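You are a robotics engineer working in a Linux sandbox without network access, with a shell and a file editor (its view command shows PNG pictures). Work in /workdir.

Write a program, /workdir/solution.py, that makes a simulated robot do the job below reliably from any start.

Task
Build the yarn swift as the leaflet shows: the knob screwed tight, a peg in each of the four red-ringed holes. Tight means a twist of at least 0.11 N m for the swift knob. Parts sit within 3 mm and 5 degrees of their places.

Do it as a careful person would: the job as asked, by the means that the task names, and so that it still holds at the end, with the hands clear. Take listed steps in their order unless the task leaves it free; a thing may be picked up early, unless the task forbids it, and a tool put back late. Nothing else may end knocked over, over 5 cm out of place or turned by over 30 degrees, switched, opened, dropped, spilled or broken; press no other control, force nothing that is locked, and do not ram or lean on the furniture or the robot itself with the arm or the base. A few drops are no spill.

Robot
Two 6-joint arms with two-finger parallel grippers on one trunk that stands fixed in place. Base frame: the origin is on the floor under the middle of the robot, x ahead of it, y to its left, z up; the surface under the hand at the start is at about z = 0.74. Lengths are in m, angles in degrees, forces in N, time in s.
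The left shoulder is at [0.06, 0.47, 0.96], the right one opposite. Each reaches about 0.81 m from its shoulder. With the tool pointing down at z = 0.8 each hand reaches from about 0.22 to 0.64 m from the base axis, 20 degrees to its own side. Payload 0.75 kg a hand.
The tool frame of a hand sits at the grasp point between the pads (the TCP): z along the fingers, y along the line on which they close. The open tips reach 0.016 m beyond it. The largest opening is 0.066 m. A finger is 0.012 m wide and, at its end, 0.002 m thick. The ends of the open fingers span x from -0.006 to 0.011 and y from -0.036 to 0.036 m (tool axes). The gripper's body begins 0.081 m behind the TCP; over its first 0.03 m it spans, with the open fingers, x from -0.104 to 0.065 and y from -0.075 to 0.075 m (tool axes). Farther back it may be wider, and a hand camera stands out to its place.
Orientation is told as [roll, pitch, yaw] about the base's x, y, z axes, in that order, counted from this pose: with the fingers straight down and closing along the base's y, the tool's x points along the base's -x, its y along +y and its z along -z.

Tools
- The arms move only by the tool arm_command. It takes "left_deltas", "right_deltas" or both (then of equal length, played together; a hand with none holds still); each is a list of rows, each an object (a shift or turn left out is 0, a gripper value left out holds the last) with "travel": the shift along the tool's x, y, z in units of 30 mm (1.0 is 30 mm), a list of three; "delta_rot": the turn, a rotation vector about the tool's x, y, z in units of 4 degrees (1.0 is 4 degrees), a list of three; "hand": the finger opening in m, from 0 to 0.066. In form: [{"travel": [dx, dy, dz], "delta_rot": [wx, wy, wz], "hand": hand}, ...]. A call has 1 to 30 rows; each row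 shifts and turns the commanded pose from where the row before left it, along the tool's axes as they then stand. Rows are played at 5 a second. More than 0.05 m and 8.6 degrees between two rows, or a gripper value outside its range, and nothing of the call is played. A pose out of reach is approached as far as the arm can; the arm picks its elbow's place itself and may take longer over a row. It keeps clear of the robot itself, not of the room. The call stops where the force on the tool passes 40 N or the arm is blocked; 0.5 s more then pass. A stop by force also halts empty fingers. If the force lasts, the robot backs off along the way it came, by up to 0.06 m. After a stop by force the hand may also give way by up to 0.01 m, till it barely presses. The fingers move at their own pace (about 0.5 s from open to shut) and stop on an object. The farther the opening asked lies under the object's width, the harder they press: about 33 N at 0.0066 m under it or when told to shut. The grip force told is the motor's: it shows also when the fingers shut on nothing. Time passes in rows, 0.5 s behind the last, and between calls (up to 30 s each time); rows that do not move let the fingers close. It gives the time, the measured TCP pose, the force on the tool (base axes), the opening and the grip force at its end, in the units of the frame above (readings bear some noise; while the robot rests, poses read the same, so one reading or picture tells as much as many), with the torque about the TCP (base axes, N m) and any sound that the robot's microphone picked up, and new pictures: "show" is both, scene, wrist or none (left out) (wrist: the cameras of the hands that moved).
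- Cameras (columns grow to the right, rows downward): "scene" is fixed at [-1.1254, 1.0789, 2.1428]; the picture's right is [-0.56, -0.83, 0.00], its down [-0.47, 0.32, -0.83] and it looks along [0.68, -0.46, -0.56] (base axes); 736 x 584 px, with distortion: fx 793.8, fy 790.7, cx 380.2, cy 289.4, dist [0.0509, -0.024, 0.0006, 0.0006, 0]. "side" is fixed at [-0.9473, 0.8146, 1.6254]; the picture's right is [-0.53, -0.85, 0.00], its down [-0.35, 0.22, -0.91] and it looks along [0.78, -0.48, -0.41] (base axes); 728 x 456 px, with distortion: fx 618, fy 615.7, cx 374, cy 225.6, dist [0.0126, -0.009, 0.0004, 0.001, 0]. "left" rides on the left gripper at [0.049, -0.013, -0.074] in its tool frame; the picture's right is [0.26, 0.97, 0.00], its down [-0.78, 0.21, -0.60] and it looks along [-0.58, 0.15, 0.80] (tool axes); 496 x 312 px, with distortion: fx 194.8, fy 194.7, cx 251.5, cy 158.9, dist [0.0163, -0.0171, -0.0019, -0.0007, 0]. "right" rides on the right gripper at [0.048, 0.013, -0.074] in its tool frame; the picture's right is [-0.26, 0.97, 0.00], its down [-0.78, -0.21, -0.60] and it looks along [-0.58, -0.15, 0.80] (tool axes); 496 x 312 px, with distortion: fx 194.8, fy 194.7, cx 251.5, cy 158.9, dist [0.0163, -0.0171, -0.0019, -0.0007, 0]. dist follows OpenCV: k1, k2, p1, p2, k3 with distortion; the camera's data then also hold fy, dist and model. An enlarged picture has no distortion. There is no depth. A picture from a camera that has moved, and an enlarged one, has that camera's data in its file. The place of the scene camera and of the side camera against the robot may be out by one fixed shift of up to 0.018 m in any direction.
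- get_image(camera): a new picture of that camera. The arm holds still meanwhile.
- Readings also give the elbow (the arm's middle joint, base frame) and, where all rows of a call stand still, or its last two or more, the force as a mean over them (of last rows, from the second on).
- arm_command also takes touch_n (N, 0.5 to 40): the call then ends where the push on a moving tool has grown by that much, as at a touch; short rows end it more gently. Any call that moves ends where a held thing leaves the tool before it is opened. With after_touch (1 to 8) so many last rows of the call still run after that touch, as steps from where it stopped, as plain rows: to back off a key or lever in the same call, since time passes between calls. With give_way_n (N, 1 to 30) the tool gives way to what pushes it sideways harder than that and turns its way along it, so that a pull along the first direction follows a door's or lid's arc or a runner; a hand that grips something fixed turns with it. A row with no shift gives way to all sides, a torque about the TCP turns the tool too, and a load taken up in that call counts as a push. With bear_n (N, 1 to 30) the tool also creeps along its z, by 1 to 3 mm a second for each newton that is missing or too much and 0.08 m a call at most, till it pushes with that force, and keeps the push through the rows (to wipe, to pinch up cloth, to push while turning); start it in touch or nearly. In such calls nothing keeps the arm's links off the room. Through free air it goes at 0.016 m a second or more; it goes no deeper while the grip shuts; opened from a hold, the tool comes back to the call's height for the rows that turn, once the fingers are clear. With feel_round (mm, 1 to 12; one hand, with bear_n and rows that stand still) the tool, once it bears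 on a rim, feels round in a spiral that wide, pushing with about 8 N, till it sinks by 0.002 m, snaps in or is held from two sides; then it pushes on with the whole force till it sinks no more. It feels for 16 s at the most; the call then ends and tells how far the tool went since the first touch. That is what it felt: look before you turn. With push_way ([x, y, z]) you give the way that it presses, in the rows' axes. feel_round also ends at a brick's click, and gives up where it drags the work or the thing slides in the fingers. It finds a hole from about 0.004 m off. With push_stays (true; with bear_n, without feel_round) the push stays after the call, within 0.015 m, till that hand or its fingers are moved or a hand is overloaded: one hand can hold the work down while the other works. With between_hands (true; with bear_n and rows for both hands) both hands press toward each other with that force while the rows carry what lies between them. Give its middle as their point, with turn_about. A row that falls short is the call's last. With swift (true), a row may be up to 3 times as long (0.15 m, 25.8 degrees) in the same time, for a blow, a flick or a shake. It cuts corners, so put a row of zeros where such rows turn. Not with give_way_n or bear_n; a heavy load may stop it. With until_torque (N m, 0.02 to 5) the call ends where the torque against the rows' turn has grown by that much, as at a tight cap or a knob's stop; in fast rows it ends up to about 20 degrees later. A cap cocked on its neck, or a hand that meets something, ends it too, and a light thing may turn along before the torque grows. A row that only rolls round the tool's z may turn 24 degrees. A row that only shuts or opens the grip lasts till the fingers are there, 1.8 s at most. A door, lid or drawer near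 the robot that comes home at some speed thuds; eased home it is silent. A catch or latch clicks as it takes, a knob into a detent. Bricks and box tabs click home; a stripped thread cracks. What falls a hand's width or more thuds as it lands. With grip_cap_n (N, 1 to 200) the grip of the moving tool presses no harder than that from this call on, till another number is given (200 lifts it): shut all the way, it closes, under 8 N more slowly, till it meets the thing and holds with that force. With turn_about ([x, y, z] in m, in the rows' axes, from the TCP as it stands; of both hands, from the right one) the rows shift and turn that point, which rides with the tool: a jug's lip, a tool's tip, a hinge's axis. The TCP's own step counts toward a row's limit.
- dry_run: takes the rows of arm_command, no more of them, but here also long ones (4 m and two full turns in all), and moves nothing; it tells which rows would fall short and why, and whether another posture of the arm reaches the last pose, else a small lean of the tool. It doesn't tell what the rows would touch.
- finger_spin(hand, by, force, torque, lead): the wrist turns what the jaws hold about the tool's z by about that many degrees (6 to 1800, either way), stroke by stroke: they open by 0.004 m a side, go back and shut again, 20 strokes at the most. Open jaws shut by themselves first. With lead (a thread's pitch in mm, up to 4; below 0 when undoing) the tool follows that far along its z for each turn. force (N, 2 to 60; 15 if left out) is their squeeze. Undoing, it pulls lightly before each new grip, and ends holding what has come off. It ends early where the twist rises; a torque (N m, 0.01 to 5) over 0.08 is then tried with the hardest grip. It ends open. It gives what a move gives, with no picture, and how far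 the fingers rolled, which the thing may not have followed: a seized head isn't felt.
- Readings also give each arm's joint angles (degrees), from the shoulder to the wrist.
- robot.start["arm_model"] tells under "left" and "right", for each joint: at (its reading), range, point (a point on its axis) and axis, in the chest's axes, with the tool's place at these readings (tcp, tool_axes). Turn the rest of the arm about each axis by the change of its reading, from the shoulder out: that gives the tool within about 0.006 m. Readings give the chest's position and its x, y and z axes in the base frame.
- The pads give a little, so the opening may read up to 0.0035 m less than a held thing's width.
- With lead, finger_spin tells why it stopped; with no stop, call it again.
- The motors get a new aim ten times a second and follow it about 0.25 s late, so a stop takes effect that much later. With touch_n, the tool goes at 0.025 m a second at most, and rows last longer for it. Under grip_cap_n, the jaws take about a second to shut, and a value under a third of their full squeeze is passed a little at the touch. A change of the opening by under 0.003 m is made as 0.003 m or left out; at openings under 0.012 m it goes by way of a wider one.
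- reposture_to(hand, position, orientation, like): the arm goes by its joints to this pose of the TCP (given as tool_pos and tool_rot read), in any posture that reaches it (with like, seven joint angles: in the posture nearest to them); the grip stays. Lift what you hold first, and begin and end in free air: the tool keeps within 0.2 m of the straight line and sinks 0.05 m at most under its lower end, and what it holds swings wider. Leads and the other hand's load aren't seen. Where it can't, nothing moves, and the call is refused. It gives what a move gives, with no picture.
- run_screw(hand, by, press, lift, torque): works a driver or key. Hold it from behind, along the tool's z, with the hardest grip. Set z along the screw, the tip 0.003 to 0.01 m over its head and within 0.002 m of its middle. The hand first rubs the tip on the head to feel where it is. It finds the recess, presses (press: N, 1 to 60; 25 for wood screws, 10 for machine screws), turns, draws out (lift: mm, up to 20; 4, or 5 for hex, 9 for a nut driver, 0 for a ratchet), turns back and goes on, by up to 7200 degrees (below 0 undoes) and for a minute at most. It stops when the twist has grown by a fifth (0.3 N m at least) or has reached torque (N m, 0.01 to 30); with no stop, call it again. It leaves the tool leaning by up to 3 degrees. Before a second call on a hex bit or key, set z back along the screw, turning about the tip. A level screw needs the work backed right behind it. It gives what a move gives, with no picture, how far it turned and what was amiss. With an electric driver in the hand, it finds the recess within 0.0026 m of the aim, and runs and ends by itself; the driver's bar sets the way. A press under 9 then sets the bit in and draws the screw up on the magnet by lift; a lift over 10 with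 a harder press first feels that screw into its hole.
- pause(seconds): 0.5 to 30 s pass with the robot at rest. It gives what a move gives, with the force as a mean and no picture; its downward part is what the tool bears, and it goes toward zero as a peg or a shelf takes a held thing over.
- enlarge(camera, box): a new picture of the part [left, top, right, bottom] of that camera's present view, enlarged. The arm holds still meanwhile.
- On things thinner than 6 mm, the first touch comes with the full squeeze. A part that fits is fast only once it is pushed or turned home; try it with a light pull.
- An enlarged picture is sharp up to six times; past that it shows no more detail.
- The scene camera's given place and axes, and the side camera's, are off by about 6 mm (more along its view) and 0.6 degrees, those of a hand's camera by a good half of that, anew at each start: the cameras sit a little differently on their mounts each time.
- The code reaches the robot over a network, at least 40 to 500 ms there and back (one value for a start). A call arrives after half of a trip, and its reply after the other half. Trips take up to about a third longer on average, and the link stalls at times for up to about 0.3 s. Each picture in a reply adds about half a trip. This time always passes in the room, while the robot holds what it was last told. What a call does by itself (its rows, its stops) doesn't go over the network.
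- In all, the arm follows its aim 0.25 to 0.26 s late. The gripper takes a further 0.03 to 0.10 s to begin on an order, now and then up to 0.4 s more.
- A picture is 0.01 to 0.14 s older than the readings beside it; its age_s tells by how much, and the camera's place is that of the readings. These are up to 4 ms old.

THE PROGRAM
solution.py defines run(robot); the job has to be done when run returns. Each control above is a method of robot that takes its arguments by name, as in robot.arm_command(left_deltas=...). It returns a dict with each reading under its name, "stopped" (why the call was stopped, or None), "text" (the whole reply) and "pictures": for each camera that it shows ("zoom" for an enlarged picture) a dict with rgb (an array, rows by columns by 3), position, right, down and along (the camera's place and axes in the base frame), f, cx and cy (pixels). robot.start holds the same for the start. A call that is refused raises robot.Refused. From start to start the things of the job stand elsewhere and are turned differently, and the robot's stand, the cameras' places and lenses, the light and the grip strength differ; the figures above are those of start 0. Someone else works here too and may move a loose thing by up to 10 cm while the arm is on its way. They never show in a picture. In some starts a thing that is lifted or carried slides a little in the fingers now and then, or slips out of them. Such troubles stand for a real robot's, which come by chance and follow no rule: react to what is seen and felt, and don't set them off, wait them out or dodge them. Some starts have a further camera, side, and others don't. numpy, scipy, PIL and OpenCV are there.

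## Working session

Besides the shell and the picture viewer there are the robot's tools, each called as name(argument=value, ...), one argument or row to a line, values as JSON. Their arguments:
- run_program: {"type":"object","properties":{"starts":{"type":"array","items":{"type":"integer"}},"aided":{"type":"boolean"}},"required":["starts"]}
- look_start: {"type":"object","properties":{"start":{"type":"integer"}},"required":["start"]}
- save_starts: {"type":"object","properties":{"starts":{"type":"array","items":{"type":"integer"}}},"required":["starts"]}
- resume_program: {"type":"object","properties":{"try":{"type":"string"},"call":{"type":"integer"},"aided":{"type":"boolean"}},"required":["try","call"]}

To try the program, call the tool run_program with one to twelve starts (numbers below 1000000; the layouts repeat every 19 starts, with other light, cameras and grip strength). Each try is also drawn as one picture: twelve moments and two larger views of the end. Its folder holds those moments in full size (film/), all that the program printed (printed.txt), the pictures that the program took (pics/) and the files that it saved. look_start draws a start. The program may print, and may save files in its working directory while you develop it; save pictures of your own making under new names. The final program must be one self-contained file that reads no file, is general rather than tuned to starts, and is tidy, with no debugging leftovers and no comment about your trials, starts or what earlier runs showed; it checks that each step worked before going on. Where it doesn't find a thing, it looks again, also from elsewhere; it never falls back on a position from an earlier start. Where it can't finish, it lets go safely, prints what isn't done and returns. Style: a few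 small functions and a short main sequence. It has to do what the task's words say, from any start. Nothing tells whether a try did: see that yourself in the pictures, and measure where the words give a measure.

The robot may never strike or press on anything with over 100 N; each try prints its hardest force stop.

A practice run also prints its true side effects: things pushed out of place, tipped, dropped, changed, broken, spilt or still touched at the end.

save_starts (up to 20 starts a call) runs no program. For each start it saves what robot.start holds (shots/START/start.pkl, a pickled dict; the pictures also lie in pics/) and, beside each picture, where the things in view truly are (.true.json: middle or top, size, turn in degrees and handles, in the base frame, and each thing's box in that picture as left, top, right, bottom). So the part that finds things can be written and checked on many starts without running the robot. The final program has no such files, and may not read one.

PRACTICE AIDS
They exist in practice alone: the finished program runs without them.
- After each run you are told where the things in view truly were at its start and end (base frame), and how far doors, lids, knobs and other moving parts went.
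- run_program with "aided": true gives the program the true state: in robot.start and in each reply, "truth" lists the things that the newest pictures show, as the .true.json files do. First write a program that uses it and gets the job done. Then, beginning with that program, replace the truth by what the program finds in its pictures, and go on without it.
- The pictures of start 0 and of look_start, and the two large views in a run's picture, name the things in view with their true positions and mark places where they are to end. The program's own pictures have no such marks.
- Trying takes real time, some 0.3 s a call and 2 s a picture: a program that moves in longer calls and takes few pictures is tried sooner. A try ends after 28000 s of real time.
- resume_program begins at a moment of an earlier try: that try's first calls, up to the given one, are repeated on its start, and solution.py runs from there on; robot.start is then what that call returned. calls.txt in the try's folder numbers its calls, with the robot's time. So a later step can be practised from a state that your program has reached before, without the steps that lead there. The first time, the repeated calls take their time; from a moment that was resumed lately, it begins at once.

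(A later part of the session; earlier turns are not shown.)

```bash
cd /workdir; wc -l dev/core.py dev/main.py; cat dev/core.py
```

```text
  522 dev/core.py
  552 dev/main.py
 1074 total
"""Builds the yarn swift: collar, pale arm, dark arm, knob, four pegs."""
from contextlib import suppress
from itertools import product

import cv2
import numpy as np
from scipy.optimize import least_squares
from scipy.spatial.transform import Rotation

BENCH = 0.74
DEG = np.pi / 180
OPEN = 0.066
REACH = 0.578           # shoulder to wrist, a little short of a straight arm
HAND = 0.2              # wrist to grasp point
JOINTS = [0, 1, 3, 4, 5, 6]
WIGGLE = np.sin(np.outer(np.arange(1, 25) * np.pi / 12, (2, 3, 0)))
LIFT = np.radians([0, -1.9, -0.85, 0, 0.25, 0])     # how far the command leads the joints on the way up


class Trouble(Exception):
    """A step could not be done."""


# ---------------------------------------------------------------- geometry

def frame(pos=(0, 0, 0), turn=(0, 0, 0)):
    T = np.eye(4)
    T[:3, :3], T[:3, 3] = cv2.Rodrigues(np.array(turn, float))[0], pos
    return T


def upright(pos=(0, 0, 0), yaw=0.0):
    return frame(pos, (0, 0, yaw))


def pointing(pos, yaw, lean=0.0):
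    """Tool pose with the fingers down, leaning towards the direction `yaw`."""
    return upright(pos, yaw) @ frame(turn=(0, -lean, 0)) @ np.diag([-1., 1, -1, 1])


def between(A, B):
    """Shift and rotation vector that take pose A to pose B, in A's axes."""
    D = np.linalg.inv(A) @ B
    sine = (D[[2, 0, 1], [1, 2, 0]] - D[[1, 2, 0], [2, 0, 1]]) / 2
    angle = np.arctan2(np.linalg.norm(sine), (np.trace(D) - 2) / 2)
    return np.r_[D[:3, 3], sine / np.sinc(angle / np.pi)]


def place(T, points):
    return np.asarray(points) @ T[..., :3, :3].swapaxes(-1, -2) + T[..., None, :3, 3]


def unit(v):
    return v / (np.linalg.norm(v, axis=-1, keepdims=True) + 1e-12)


def heading(T):
    return np.arctan2(-T[0, 1], T[1, 1])


def wrap(angle, period=2 * np.pi):
    return (angle + period / 2) % period - period / 2


def grid(span, step, length=0.0):
    """Level shifts that cover a square of half-width `span`, drawn out along x by `length`."""
    xs, ys = (np.arange(-round(half / step), round(half / step) + 1) * step for half in (span + length, span))
    return np.array([(x, y, 0) for x in xs for y in ys])


def raised(T, height):
    return frame((0, 0, height)) @ T


def turns(T, degrees):
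    return [T @ upright(yaw=angle * DEG) for angle in degrees]


def facing(T, yaw, period):
    """T turned by a whole number of periods so that it heads nearest to `yaw`."""
    return upright(T[:3, 3], yaw + wrap(heading(T) - yaw, period))


# ------------------------------------------------------------------ vision

def ring(radius, z, x=0.0, count=48):
    a = np.arange(count) * 2 * np.pi / count
    return np.c_[x + radius * np.cos(a), radius * np.sin(a), np.full(count, z)]


def block(low, high, radius=0.0):
    """Corner points of a box with rounded edges."""
    low, high = np.array(low), np.array(high)
    signs, ball = np.array(list(product((-1, 1), repeat=3))), unit(np.array(list(product(range(3), repeat=3))[1:]))
    return np.unique((signs[:, None] * ((high - low) / 2 + radius * (ball - 1))).reshape(-1, 3), axis=0) + (low + high) / 2


def ramp(value, zero, one):
    return np.clip((value - zero) / (one - zero), 0, 1)


class Shape:
    """A part as the camera sees it: its colour, convex solids, and the rims of holes and such."""

    def __init__(self, name, tint, solids, marks=(), width=0.0, sway=0):
        self.name, self.tint, self.solids, self.marks = name, tint, solids, list(marks)
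        self.width, self.sway = width, sway     # between the fingers; degrees that it may tip there

    def outline(self, eye, step, marks=True):
        """Points on the edges seen from `eye`, and the way into the material at each."""
        loops = []
        for solid in self.solids:
            ahead = unit(np.clip(eye, solid.min(axis=0), solid.max(axis=0)) - eye)
            right = unit(np.cross(ahead, (0.3, 0.9, 0.01)))
            seen = (solid - eye) @ np.array([right, np.cross(right, ahead), ahead]).T
            loops.append(solid[cv2.convexHull(np.float32(seen[:, :2] / seen[:, 2:]), returnPoints=False)[:, 0]])
        cones = [unit(np.cross(eye - loop, np.roll(loop, -1, 0) - loop)) for loop in loops]
        points, ways = [], []
        for k, loop in enumerate(loops + marks * self.marks):
            sides = np.roll(loop, -1, 0) - loop
            ends = np.r_[0, np.cumsum(np.linalg.norm(sides, axis=1))]
            at = np.arange(step / 2, ends[-1], step)
            i = np.searchsorted(ends, at) - 1
            on = loop[i] + unit(sides[i]) * (at - ends[i])[:, None]
            bare = np.ones(len(on), bool)
            for cone in cones[:k] + cones[k + 1:] if k < len(cones) else []:
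                bare &= ((on - eye) @ cone.T).min(axis=1) < 0
            points.append(on[bare])
            ways.append(unit(np.cross(eye - on, sides[i]))[bare])
        return np.vstack(points), np.vstack(ways)


def brown(light, red, blue):
    return ramp(red, 0.0, 0.08) * ramp(light, -0.1, -0.35) * ramp(light, -1.9, -1.5)


def blond(light, red, blue):
    return ramp(blue, 0.27, 0.19) * ramp(red, 0.02, -0.04) * ramp(light, -0.15, 0.1)


def grey(light, red, blue):
    return ramp(blue, 0.14, 0.26) * ramp(red, 0.0, -0.1)


def white(light, red, blue):
    return grey(light, red, blue) * ramp(light, -0.2, 0.05)


def wood(light, red, blue):
    return 1 - grey(light, red, blue)


def black(light, red, blue):
    return -2 * light


def coal(light, red, blue):
    return ramp(red, 0.05, -0.05) * ramp(light, -0.1, -0.4)


def scarlet(light, red, blue):
    return ramp(red, 0.15, 0.45)


def turned(*profile):
    return np.vstack([ring(radius, z) for radius, z in profile])


def crossed(parts):
    return parts + [place(upright(yaw=90 * DEG), part) for part in parts]


HOLES = [ring(radius, 0.016, side * x) for side in (-1, 1)
         for radius, x in ((0.005, 0.11), (0.005, 0.15), (0.0105, 0.15), (0.005, 0.19))]
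NOTCH = np.array([(0.0144, -0.014, 0.008), (0.0144, 0.014, 0.008), (0.0144, 0.014, 0.016), (0.0144, -0.014, 0.016)])
FOOT = Shape('foot', brown, crossed([block((-0.14, -0.02, 0), (0.14, 0.02, 0.022), 0.0045)]))
COLLAR = Shape('collar', white, [turned((0.018, 0), (0.018, 0.02))], [ring(0.018, 0.02), ring(0.0049, 0.02)], 0.036)
PALE = Shape('pale arm', blond, [block((x0, -0.014, 0), (x1, 0.014, z), 0.001) for x0, x1, z in (
    (-0.22, -0.0144, 0.016), (-0.02, 0.02, 0.008), (0.0144, 0.22, 0.016))], HOLES + [ring(0.0049, 0.008), NOTCH], 0.028, 12)
DARK = Shape('dark arm', brown, [block((-0.22, -0.014, 0), (0.22, 0.014, 0.016), 0.001)], HOLES + [ring(0.0049, 0.016)], 0.028, 12)
SWIFT = Shape('swift', None, crossed(DARK.solids), crossed(HOLES))
KNOB = Shape('knob', black, [turned((0.0154, 0), (0.0154, 0.02), (0.0137, 0.022))], [], 0.032)
SEATED_PEG = Shape('peg', wood, [turned((0.008, 0.014), (0.008, 0.082), (0.0056, 0.087)),
                                 turned((0.0056, 0.087), (0.0086, 0.095), (0.0086, 0.101), (0.0036, 0.106))])
PEG = Shape('peg', None, SEATED_PEG.solids + [turned((0.0038, 0), (0.0049, 0.0012), (0.0049, 0.014))], [], 0.016)
RING = Shape('red ring', scarlet, [ring(0.0105, 0)], [ring(0.007, 0), ring(0.005, 0)])
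TRAY = Shape('peg tray', grey, [block((-0.124, -0.079, 0.006), (0.124, 0.079, 0.009))])


def fingers(opening):
    """Two convex solids that enclose the fingers, in the tool's frame."""
    finger = np.array([(-0.003, 0, 0.018), (0.008, 0, 0.018), (0.008, 0.002, 0.018), (0.016, 0.05, -0.042),
                       (0.021, 0.008, -0.06), (-0.03, 0.008, -0.06), (-0.03, 0.09, -0.06)])
    return [(finger + (0, opening / 2, 0)) * (1, side, 1) for side in (-1, 1)]


def camera_pose(picture):
    T = frame(picture['position'])
    T[:3, :3] = np.array([picture['right'], picture['down'], picture['along']]).T
    return T


class View:
    """An undistorted hand-camera picture, with the camera's and the tool's pose."""

    def __init__(self, picture, joints, tool, camera, bench=None):
        self.joints, self.tool, self.camera = joints, tool, camera
        self.lens = np.array([[picture['f'], 0, picture['cx']],
                              [0, picture.get('fy', picture['f']), picture['cy']], [0, 0, 1]])
        self.rgb = cv2.undistort(picture['rgb'], self.lens, np.array(picture.get('dist', np.zeros(5))))
        self.free = np.ones(self.rgb.shape[:2], np.uint8)
        hsv = cv2.cvtColor(self.rgb, cv2.COLOR_RGB2HSV)
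        self.bench = np.median(self.rgb[(hsv[..., 1] > 50) & (hsv[..., 2] > 70)], axis=0) if bench is None else bench

    def tinted(self, tint):
        """How far each pixel has a certain colour, judged against the bench."""
        r, g, b = np.moveaxis(np.log((cv2.GaussianBlur(self.rgb, (0, 0), 0.8) + 2.0) / self.bench), 2, 0)
        return tint(g, r - g, b - g)

    def colour(self, tint, points):
        """How far the points in view have that colour, on average."""
        values = self.sample(self.tinted(tint), self.pixels(points))
        return np.nansum(values) / max(np.isfinite(values).sum(), 1)

    def pixels(self, points):
        seen = place(np.linalg.inv(self.camera), points) @ self.lens.T
        return seen[..., :2] / np.maximum(seen[..., 2:], 1e-3)

    def hide(self, points):
        """Leaves out the part of the picture that a convex solid covers."""
        depth = place(np.linalg.inv(self.camera), points)[:, 2:] - 0.005
        ahead = depth[:, 0] > 0
        if ahead.any():
            share = depth[ahead, None] / (depth[ahead, None] - depth[~ahead])
            cuts = points[ahead, None] * (1 - share) + points[~ahead] * share
            seen = self.pixels(np.vstack([points[ahead], *cuts]))
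            cv2.fillConvexPoly(self.free, cv2.convexHull(seen.astype(np.int32)), 0)

    def hide_part(self, shape, T, margin):
        for solid in shape.solids:
            self.hide(place(T, solid + margin * np.sign(solid - solid.mean(axis=0))))

    def sample(self, image, pixels):
        """The image at these pixels; nan where it is hidden or outside."""
        image = np.where(self.free[..., None], np.atleast_3d(image), np.nan).astype(np.float32)
        u = pixels.reshape(len(pixels), -1, 2).astype(np.float32)
        return cv2.remap(image, u, None, cv2.INTER_LINEAR, borderValue=[np.nan] * 4).reshape(*pixels.shape[:-1], -1)

    def eye(self, T):
        return (np.linalg.inv(T) @ self.camera)[:3, 3]

    def search(self, shape, poses, shifts, step, by_colour=True):
        """Of all `poses` moved by all `shifts`, the one whose outline stands out best, and its score (0 to 1)."""
        image, best = self.tinted(shape.tint) if by_colour else np.log(self.rgb + 10.0), (-1.0, None)
        for T in poses:
            points, ways = shape.outline(self.eye(T), 2 * step, not by_colour)
            inner, outer = (self.sample(image, self.pixels(place(T, points + side * step * ways) + shifts[:, None]))
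                            for side in (1, -1))
            contrast = 2 * (inner - outer)[..., 0] if by_colour else 4 * np.linalg.norm(inner - outer, axis=2)
            scores = np.nan_to_num(np.tanh(contrast)).mean(axis=1)
            if scores.max() > best[0]:
                best = (scores.max(), frame(shifts[scores.argmax()]) @ T)
        return best

    def edges(self, shape, T, window, tint=None):
        """Outline points that have an edge within `window` pixels: point, edge pixel, edge normal."""
        eye = self.eye(T)
        points, ways = shape.outline(eye, 1.5 * np.linalg.norm(eye) / self.lens[0, 0], tint is None)
        at = self.pixels(place(T, points))
        along = unit(self.pixels(place(T, points + 1e-4 * np.cross(ways, eye - points))) - at)
        normal = along[:, ::-1] * (1, -1)
        normal *= np.sign(((self.pixels(place(T, points + 1e-4 * ways)) - at) * normal).sum(1))[:, None]
        steps = np.arange(-window - 3, window + 3.1, 0.5)
        grid = at[:, None, None] + steps[:, None, None] * normal[:, None, None] + [[-1], [0], [1]] * along[:, None, None]
        colour = np.log(self.sample(self.rgb, grid).mean(axis=2) + 10)
        slope = np.nan_to_num(np.linalg.norm(colour[:, 4:-8] - colour[:, 8:-4], axis=2))
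        before, here, after = slope[:, :-2], slope[:, 1:-1], slope[:, 2:]
        strength = here * (here >= before) * (here > after) * (before * after > 0)
        if tint is not None:
            inside = self.sample(tint, grid).mean(axis=(2, 3))
            strength *= (inside[:, 13:-1] * (1 - inside[:, 1:-13]) > 0.3)
        found = (strength.max(axis=1) > 0.06) & np.isfinite(colour[:, len(steps) // 2, 0])
        pick = np.arange(len(at)), (strength * np.exp(-(steps[7:-7] / window) ** 2)).argmax(axis=1)
        offset = steps[7:][pick[1]] + 0.25 * (before - after)[pick] / np.minimum((before - 2 * here + after)[pick], -1e-6)
        return points[found], (at + offset[:, None] * normal)[found], normal[found]

    def fit(self, shape, start, slack, windows=(6, 4, 3, 2, 2), by_colour=False):
        """Pulls the outline onto the picture's edges; `slack` is how far `start` may be out, along and about its axes.

        Returns the pose and the share of the outline in view that lies on an edge."""
        x, slack, tint = np.zeros(6), np.array(slack, float), self.tinted(shape.tint) if by_colour else None

        def misses(x):
            return ((self.pixels(place(start @ frame(x[:3], x[3:]), points)) - pixels) * normal).sum(axis=1)

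        for window in windows:
            points, pixels, normal = self.edges(shape, start @ frame(x[:3], x[3:]), window, tint)
            for _ in range(4):
                miss = misses(x)
                slopes = np.array([misses(x + 1e-6 * e) - miss for e in np.eye(6)]) / 1e-6
                weighted = slopes / (1 + (4 * miss / window) ** 2)
                x -= np.linalg.solve(weighted @ slopes.T + np.diag(slack ** -2), weighted @ miss + x / slack ** 2)
        T = start @ frame(x[:3], x[3:])
        outline = shape.outline(self.eye(T), 1.5 * np.linalg.norm(self.eye(T)) / self.lens[0, 0], not by_colour)[0]
        in_view = np.isfinite(self.sample(self.free, self.pixels(place(T, outline)))).sum()
        return T, (np.abs(misses(x)) < 0.6).sum() / max(in_view, len(outline) / 8)


# -------------------------------------------------------------------- arms

class Arm:
    """One arm. Poses are true ones: the readings corrected by the calibrated joint offsets."""

    def __init__(self, robot, side):
        self.robot, self.side, self.sign = robot, side, 1 if side == 'right' else -1
        model, chest = robot.start['arm_model'][side], np.array(robot.start['chest position'])
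        self.zero = np.radians(model['at'])[JOINTS]
        self.points, self.axes = np.array(model['point'])[JOINTS] + chest, unit(np.array(model['axis'])[JOINTS])
        self.home = frame(model['tcp'] + chest, cv2.Rodrigues(np.array(model['tool_axes']).T)[0][:, 0])
        self.shoulder = self.points[1]
        self.offsets, self.sightings = np.zeros(6), []
        self.reply, self.aim, self.bench, self.parked = robot.start, None, None, False
        self.foot = None                                # where this arm last saw the foot
        self.load = self.held = self.origin = None      # the part in the hand, its pose there, where it came from
        self.told_mount = np.linalg.inv(self.reading()) @ camera_pose(robot.start['pictures'][side])
        self.mount = self.told_mount

    def forward(self, q):
        """Tool pose at the joint angles q, and its derivative in the tool's axes."""
        T, axes, points = np.eye(4), [], []
        for axis, point, angle in zip(self.axes, self.points, q - self.zero):
            axes.append(T[:3, :3] @ axis)
            points.append(T[:3, :3] @ point + T[:3, 3])
            T = T @ frame(point, axis * angle) @ frame(-point)
        T = T @ self.home
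        return T, np.c_[np.cross(axes, T[:3, 3] - points) @ T[:3, :3], axes @ T[:3, :3]].T

    def inverse(self, T):
        bearing = self.bearing(T[:3, 3] - HAND * T[:3, 2])
        q = np.array([self.sign * bearing, 0.5, 1.3, 0, 1.3, wrap(self.sign * (bearing - heading(T)))])
        for _ in range(30):
            here, slopes = self.forward(q)
            miss = between(here, T)
            if np.abs(miss).max() < 1e-7:
                return q
            q = q + np.clip(np.linalg.solve(slopes, miss), -0.4, 0.4)
        raise Trouble(f'the {self.side} arm cannot reach {np.round(T[:3, 3], 2)}')

    def bearing(self, point):
        return np.arctan2(point[1] - self.shoulder[1], point[0] - self.shoulder[0])

    def reaches(self, T):
        return np.linalg.norm(T[:3, 3] - HAND * T[:3, 2] - self.shoulder) < REACH

    def leaning(self, point, lean, shift=np.eye(4)):
        """The tool pose `shift` from `point`, leaning away from the shoulder by `lean` or as much more as it must."""
        poses = [pointing(point, self.bearing(point), lean + extra * DEG) @ shift for extra in range(0, 50, 3)]
        return next((T for T in poses if self.reaches(T)), poses[-1])

    def reading(self):
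        roll, pitch, yaw = np.radians(self.reply[self.side + '_tool_rot'])
        return (upright(self.reply[self.side + '_tool_pos'], yaw) @ frame(turn=(0, pitch, 0))
                @ frame(turn=(roll, 0, 0)) @ pointing((0, 0, 0), 0))

    def pose(self):
        return self.forward(self.inverse(self.reading()) + self.offsets)[0]

    def commanded(self):
        return self.forward(self.aim + self.offsets)[0]

    def push(self):
        return self.reply[self.side + '_force'][2]

    def twist(self):
        return self.reply[self.side + '_wrist_torque'][2]

    def opening(self):
        return self.reply[self.side + '_opening']

    def call(self, control, **arguments):
        """Uses one of the robot's controls and tells why it stopped, if it did."""
        try:
            self.reply, self.parked = getattr(self.robot, control)(**arguments), False
        except self.robot.Refused as refusal:
            raise Trouble(f'the {self.side} arm refused: {refusal}')
        if self.reply['stopped']:
            self.aim = self.inverse(self.reading())
        return self.reply['stopped']

    def reposture(self, q):
        """Goes to the joint angles q, which also sets the commanded pose anew."""
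        T, like = self.forward(q)[0], np.zeros(7)
        like[JOINTS] = np.degrees(q)
        angles = Rotation.from_matrix((T @ pointing((0, 0, 0), 0))[:3, :3]).as_euler('xyz', degrees=True)
        if self.call('reposture_to', hand=self.side, position=T[:3, 3].tolist(),
                     orientation=angles.tolist(), like=like.tolist()):
            raise Trouble(f'the {self.side} arm {self.reply["stopped"]}')
        self.aim = q

    def park(self):
        if not self.parked:
            if self.aim is not None:
                self.go(self.within_reach(raised(self.commanded(), max(0.99 - self.commanded()[2, 3], 0))), hand=OPEN)
            self.reposture(self.inverse(pointing((0.3, -0.55 * self.sign, 1.02), 0)))
            self.parked = True

    def play(self, path, hand=None):
        """Commands the joint angles in `path`, one row each, and lets the arm come to rest."""
        poses = [self.forward(q)[0] for q in [self.aim, *path]]
        steps = [between(a, b) for a, b in zip(poses, poses[1:])] + [np.zeros(6)] * 2
        rows = [{'travel': (s[:3] / 0.03).tolist(), 'delta_rot': (s[3:] / (4 * DEG)).tolist()} for s in steps]
        if hand is not None:
            rows[0]['hand'] = hand
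        for i in range(0, len(rows), 30):
            if self.call('arm_command', **{self.side + '_deltas': rows[i:i + 30]}):
                raise Trouble(f'the {self.side} arm {self.reply["stopped"]}')
        self.aim = [self.aim, *path][-1]

    def roll(self, angle, pace=23, **limits):
        """Turns the last joint to `angle`, `pace` degrees a row, and tells whether something stopped it."""
        by = (angle - self.aim[5]) / DEG
        count = int(abs(by) / pace) + 1
        self.aim = np.r_[self.aim[:5], angle]
        rows = [{'delta_rot': [0, 0, by / count / 4]}] * count + [{}]
        return self.call('arm_command', **{self.side + '_deltas': rows}, **limits)

    def go(self, *goals, step=0.025, hand=None):
        """Moves through the goals on straight lines, `step` metres a row."""
        path = [self.aim]
        for goal in goals:
            q0, q1 = path[-1], self.inverse(goal) - self.offsets
            p0, p1 = self.forward(q0)[0][:3, 3], self.forward(q1)[0][:3, 3]
            turn = np.abs(q1 - q0)[[0, 3, 4, 5]].sum()
            count = int(max(np.linalg.norm(p1 - p0), 0.2 * turn) / step) + 1
            for share in np.arange(1, count + 1) / count:
                T = self.forward(q0 + share * (q1 - q0))[0]
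                T[:3, 3] = p0 + share * (p1 - p0)
                path.append(self.inverse(T))
        self.play(path[1:], hand)

    def within_reach(self, T):
        """T, drawn level towards the shoulder as far as need be."""
        wrist = T[:3, 3] - HAND * T[:3, 2] - self.shoulder
        excess = np.linalg.norm(wrist[:2]) - np.sqrt(REACH ** 2 - wrist[2] ** 2)
        return frame(-max(excess, 0) * unit(wrist * (1, 1, 0))) @ T

    def travel(self, *goals, height=0.94, hand=None):
        """Goes to the last goal by way of the others, crossing at `height` or above."""
        high = [raised(T, max(height - T[2, 3], 0)) for T in (self.commanded(), *goals)]
        self.go(*map(self.within_reach, high), goals[-1], hand=hand)

    def rise(self, height):
        """Lifts straight up, having first taken up the joints' friction."""
        self.play([self.inverse(self.reading()) + LIFT])
        self.go(self.within_reach(raised(self.commanded(), height)), step=0.006)

    def lower(self, goal, held=np.eye(4), mouth=0.0, care=0.0005, wiggles=0, push=3.0, home=0.003):
        """Sinks the hand's load onto `goal`, steering by the readings, and returns the height that is left.

        It is lined up to within `care` before it passes the height `mouth`. Where it bears
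        `push` newtons while still more than `home` too high, it is wiggled, ever wider."""
        aim, free, patience = between(goal, self.commanded() @ held), [2.0], 14
        widths = [0.003 + 0.0006 * k for k in range(wiggles)]
        for _ in range(80):
            off, figure = between(goal, self.pose() @ held), np.zeros((1, 3))
            gap, miss = off[2] - mouth, np.linalg.norm(off[:2])
            blocked = gap < 0.016 and self.push() > max(np.median(free), 2) + push
            if off[2] < 0.0005 or self.push() > 16 or blocked and (off[2] < home or not widths):
                break
            if blocked:
                aim[:2] -= 0.7 * off[:2]
                figure = widths.pop(0) * WIGGLE
            elif gap > 0 and len(widths) == wiggles:
                free.append(self.push())
                aim -= off * (0.7, 0.7, 0, 0.4, 0.4, 0.5)
                if miss > care + 0.1 * max(gap - 0.003, 0) and patience:
                    patience -= 1
                    aim[:2] -= 0.0003 * unit(off[:2])
                else:
                    aim[2] -= np.clip(gap / 4, 0.002, 0.012)
            else:
                aim[2] -= 0.002
            self.play([self.inverse(goal @ frame(aim[:3] + shift, aim[3:]) @ np.linalg.inv(held)) - self.offsets
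                       for shift in figure])
        return off[2]

    def look(self):
        picture = self.robot.get_image(camera=self.side)['pictures'][self.side]
        q = self.inverse(camera_pose(picture) @ np.linalg.inv(self.told_mount))
        tool = self.forward(q + self.offsets)[0]
        view = View(picture, q, tool, tool @ self.mount, self.bench)
        self.bench = view.bench
        for finger in fingers(self.opening()):
            view.hide(place(tool, finger))
        return view

    def look_at(self, point, distance, swing=0.0, lean=0.0):
        """Brings `point` into the free upper part of the picture, and looks."""
        sight = distance * unit(np.array([-0.3, -0.1 * self.sign, 0.95])) + self.mount[:3, 3]
        T = self.leaning(point, lean, upright(yaw=swing) @ frame(-sight))
        self.travel(T, height=T[2, 3], hand=OPEN)
        return self.look()

    def calibrate(self):
        """Finds the joint offsets and the camera's mount that explain all sightings of the foot."""
        def unpack(x):
            return x[:6], self.told_mount @ frame(x[6:9], x[9:12]), upright((x[12], x[13], BENCH), x[14])

        def misses(x):
            offsets, mount, foot = unpack(x)
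            each = [between(foot, self.forward(q + offsets)[0] @ mount @ seen) for q, seen in self.sightings]
            return np.r_[(np.array(each) / [5e-4, 5e-4, 1e-3, 0.008, 0.008, 0.004]).ravel(),
                         x[:12] / ([0.04] * 3 + [0.07] * 3 + [0.005] * 3 + [0.008] * 3),
                         between(told, self.forward(first + offsets)[0])[:3] / 0.005]

        first, seen = self.sightings[0]
        told = self.forward(first)[0]
        foot = told @ self.told_mount @ seen
        solved = least_squares(misses, np.r_[np.zeros(12), foot[:2, 3], heading(foot)], loss='soft_l1', x_scale=0.01)
        if solved.cost > 50:
            raise Trouble('the sightings of the foot do not agree')
        self.offsets, self.mount, self.foot = unpack(solved.x); self.cost = solved.cost
```

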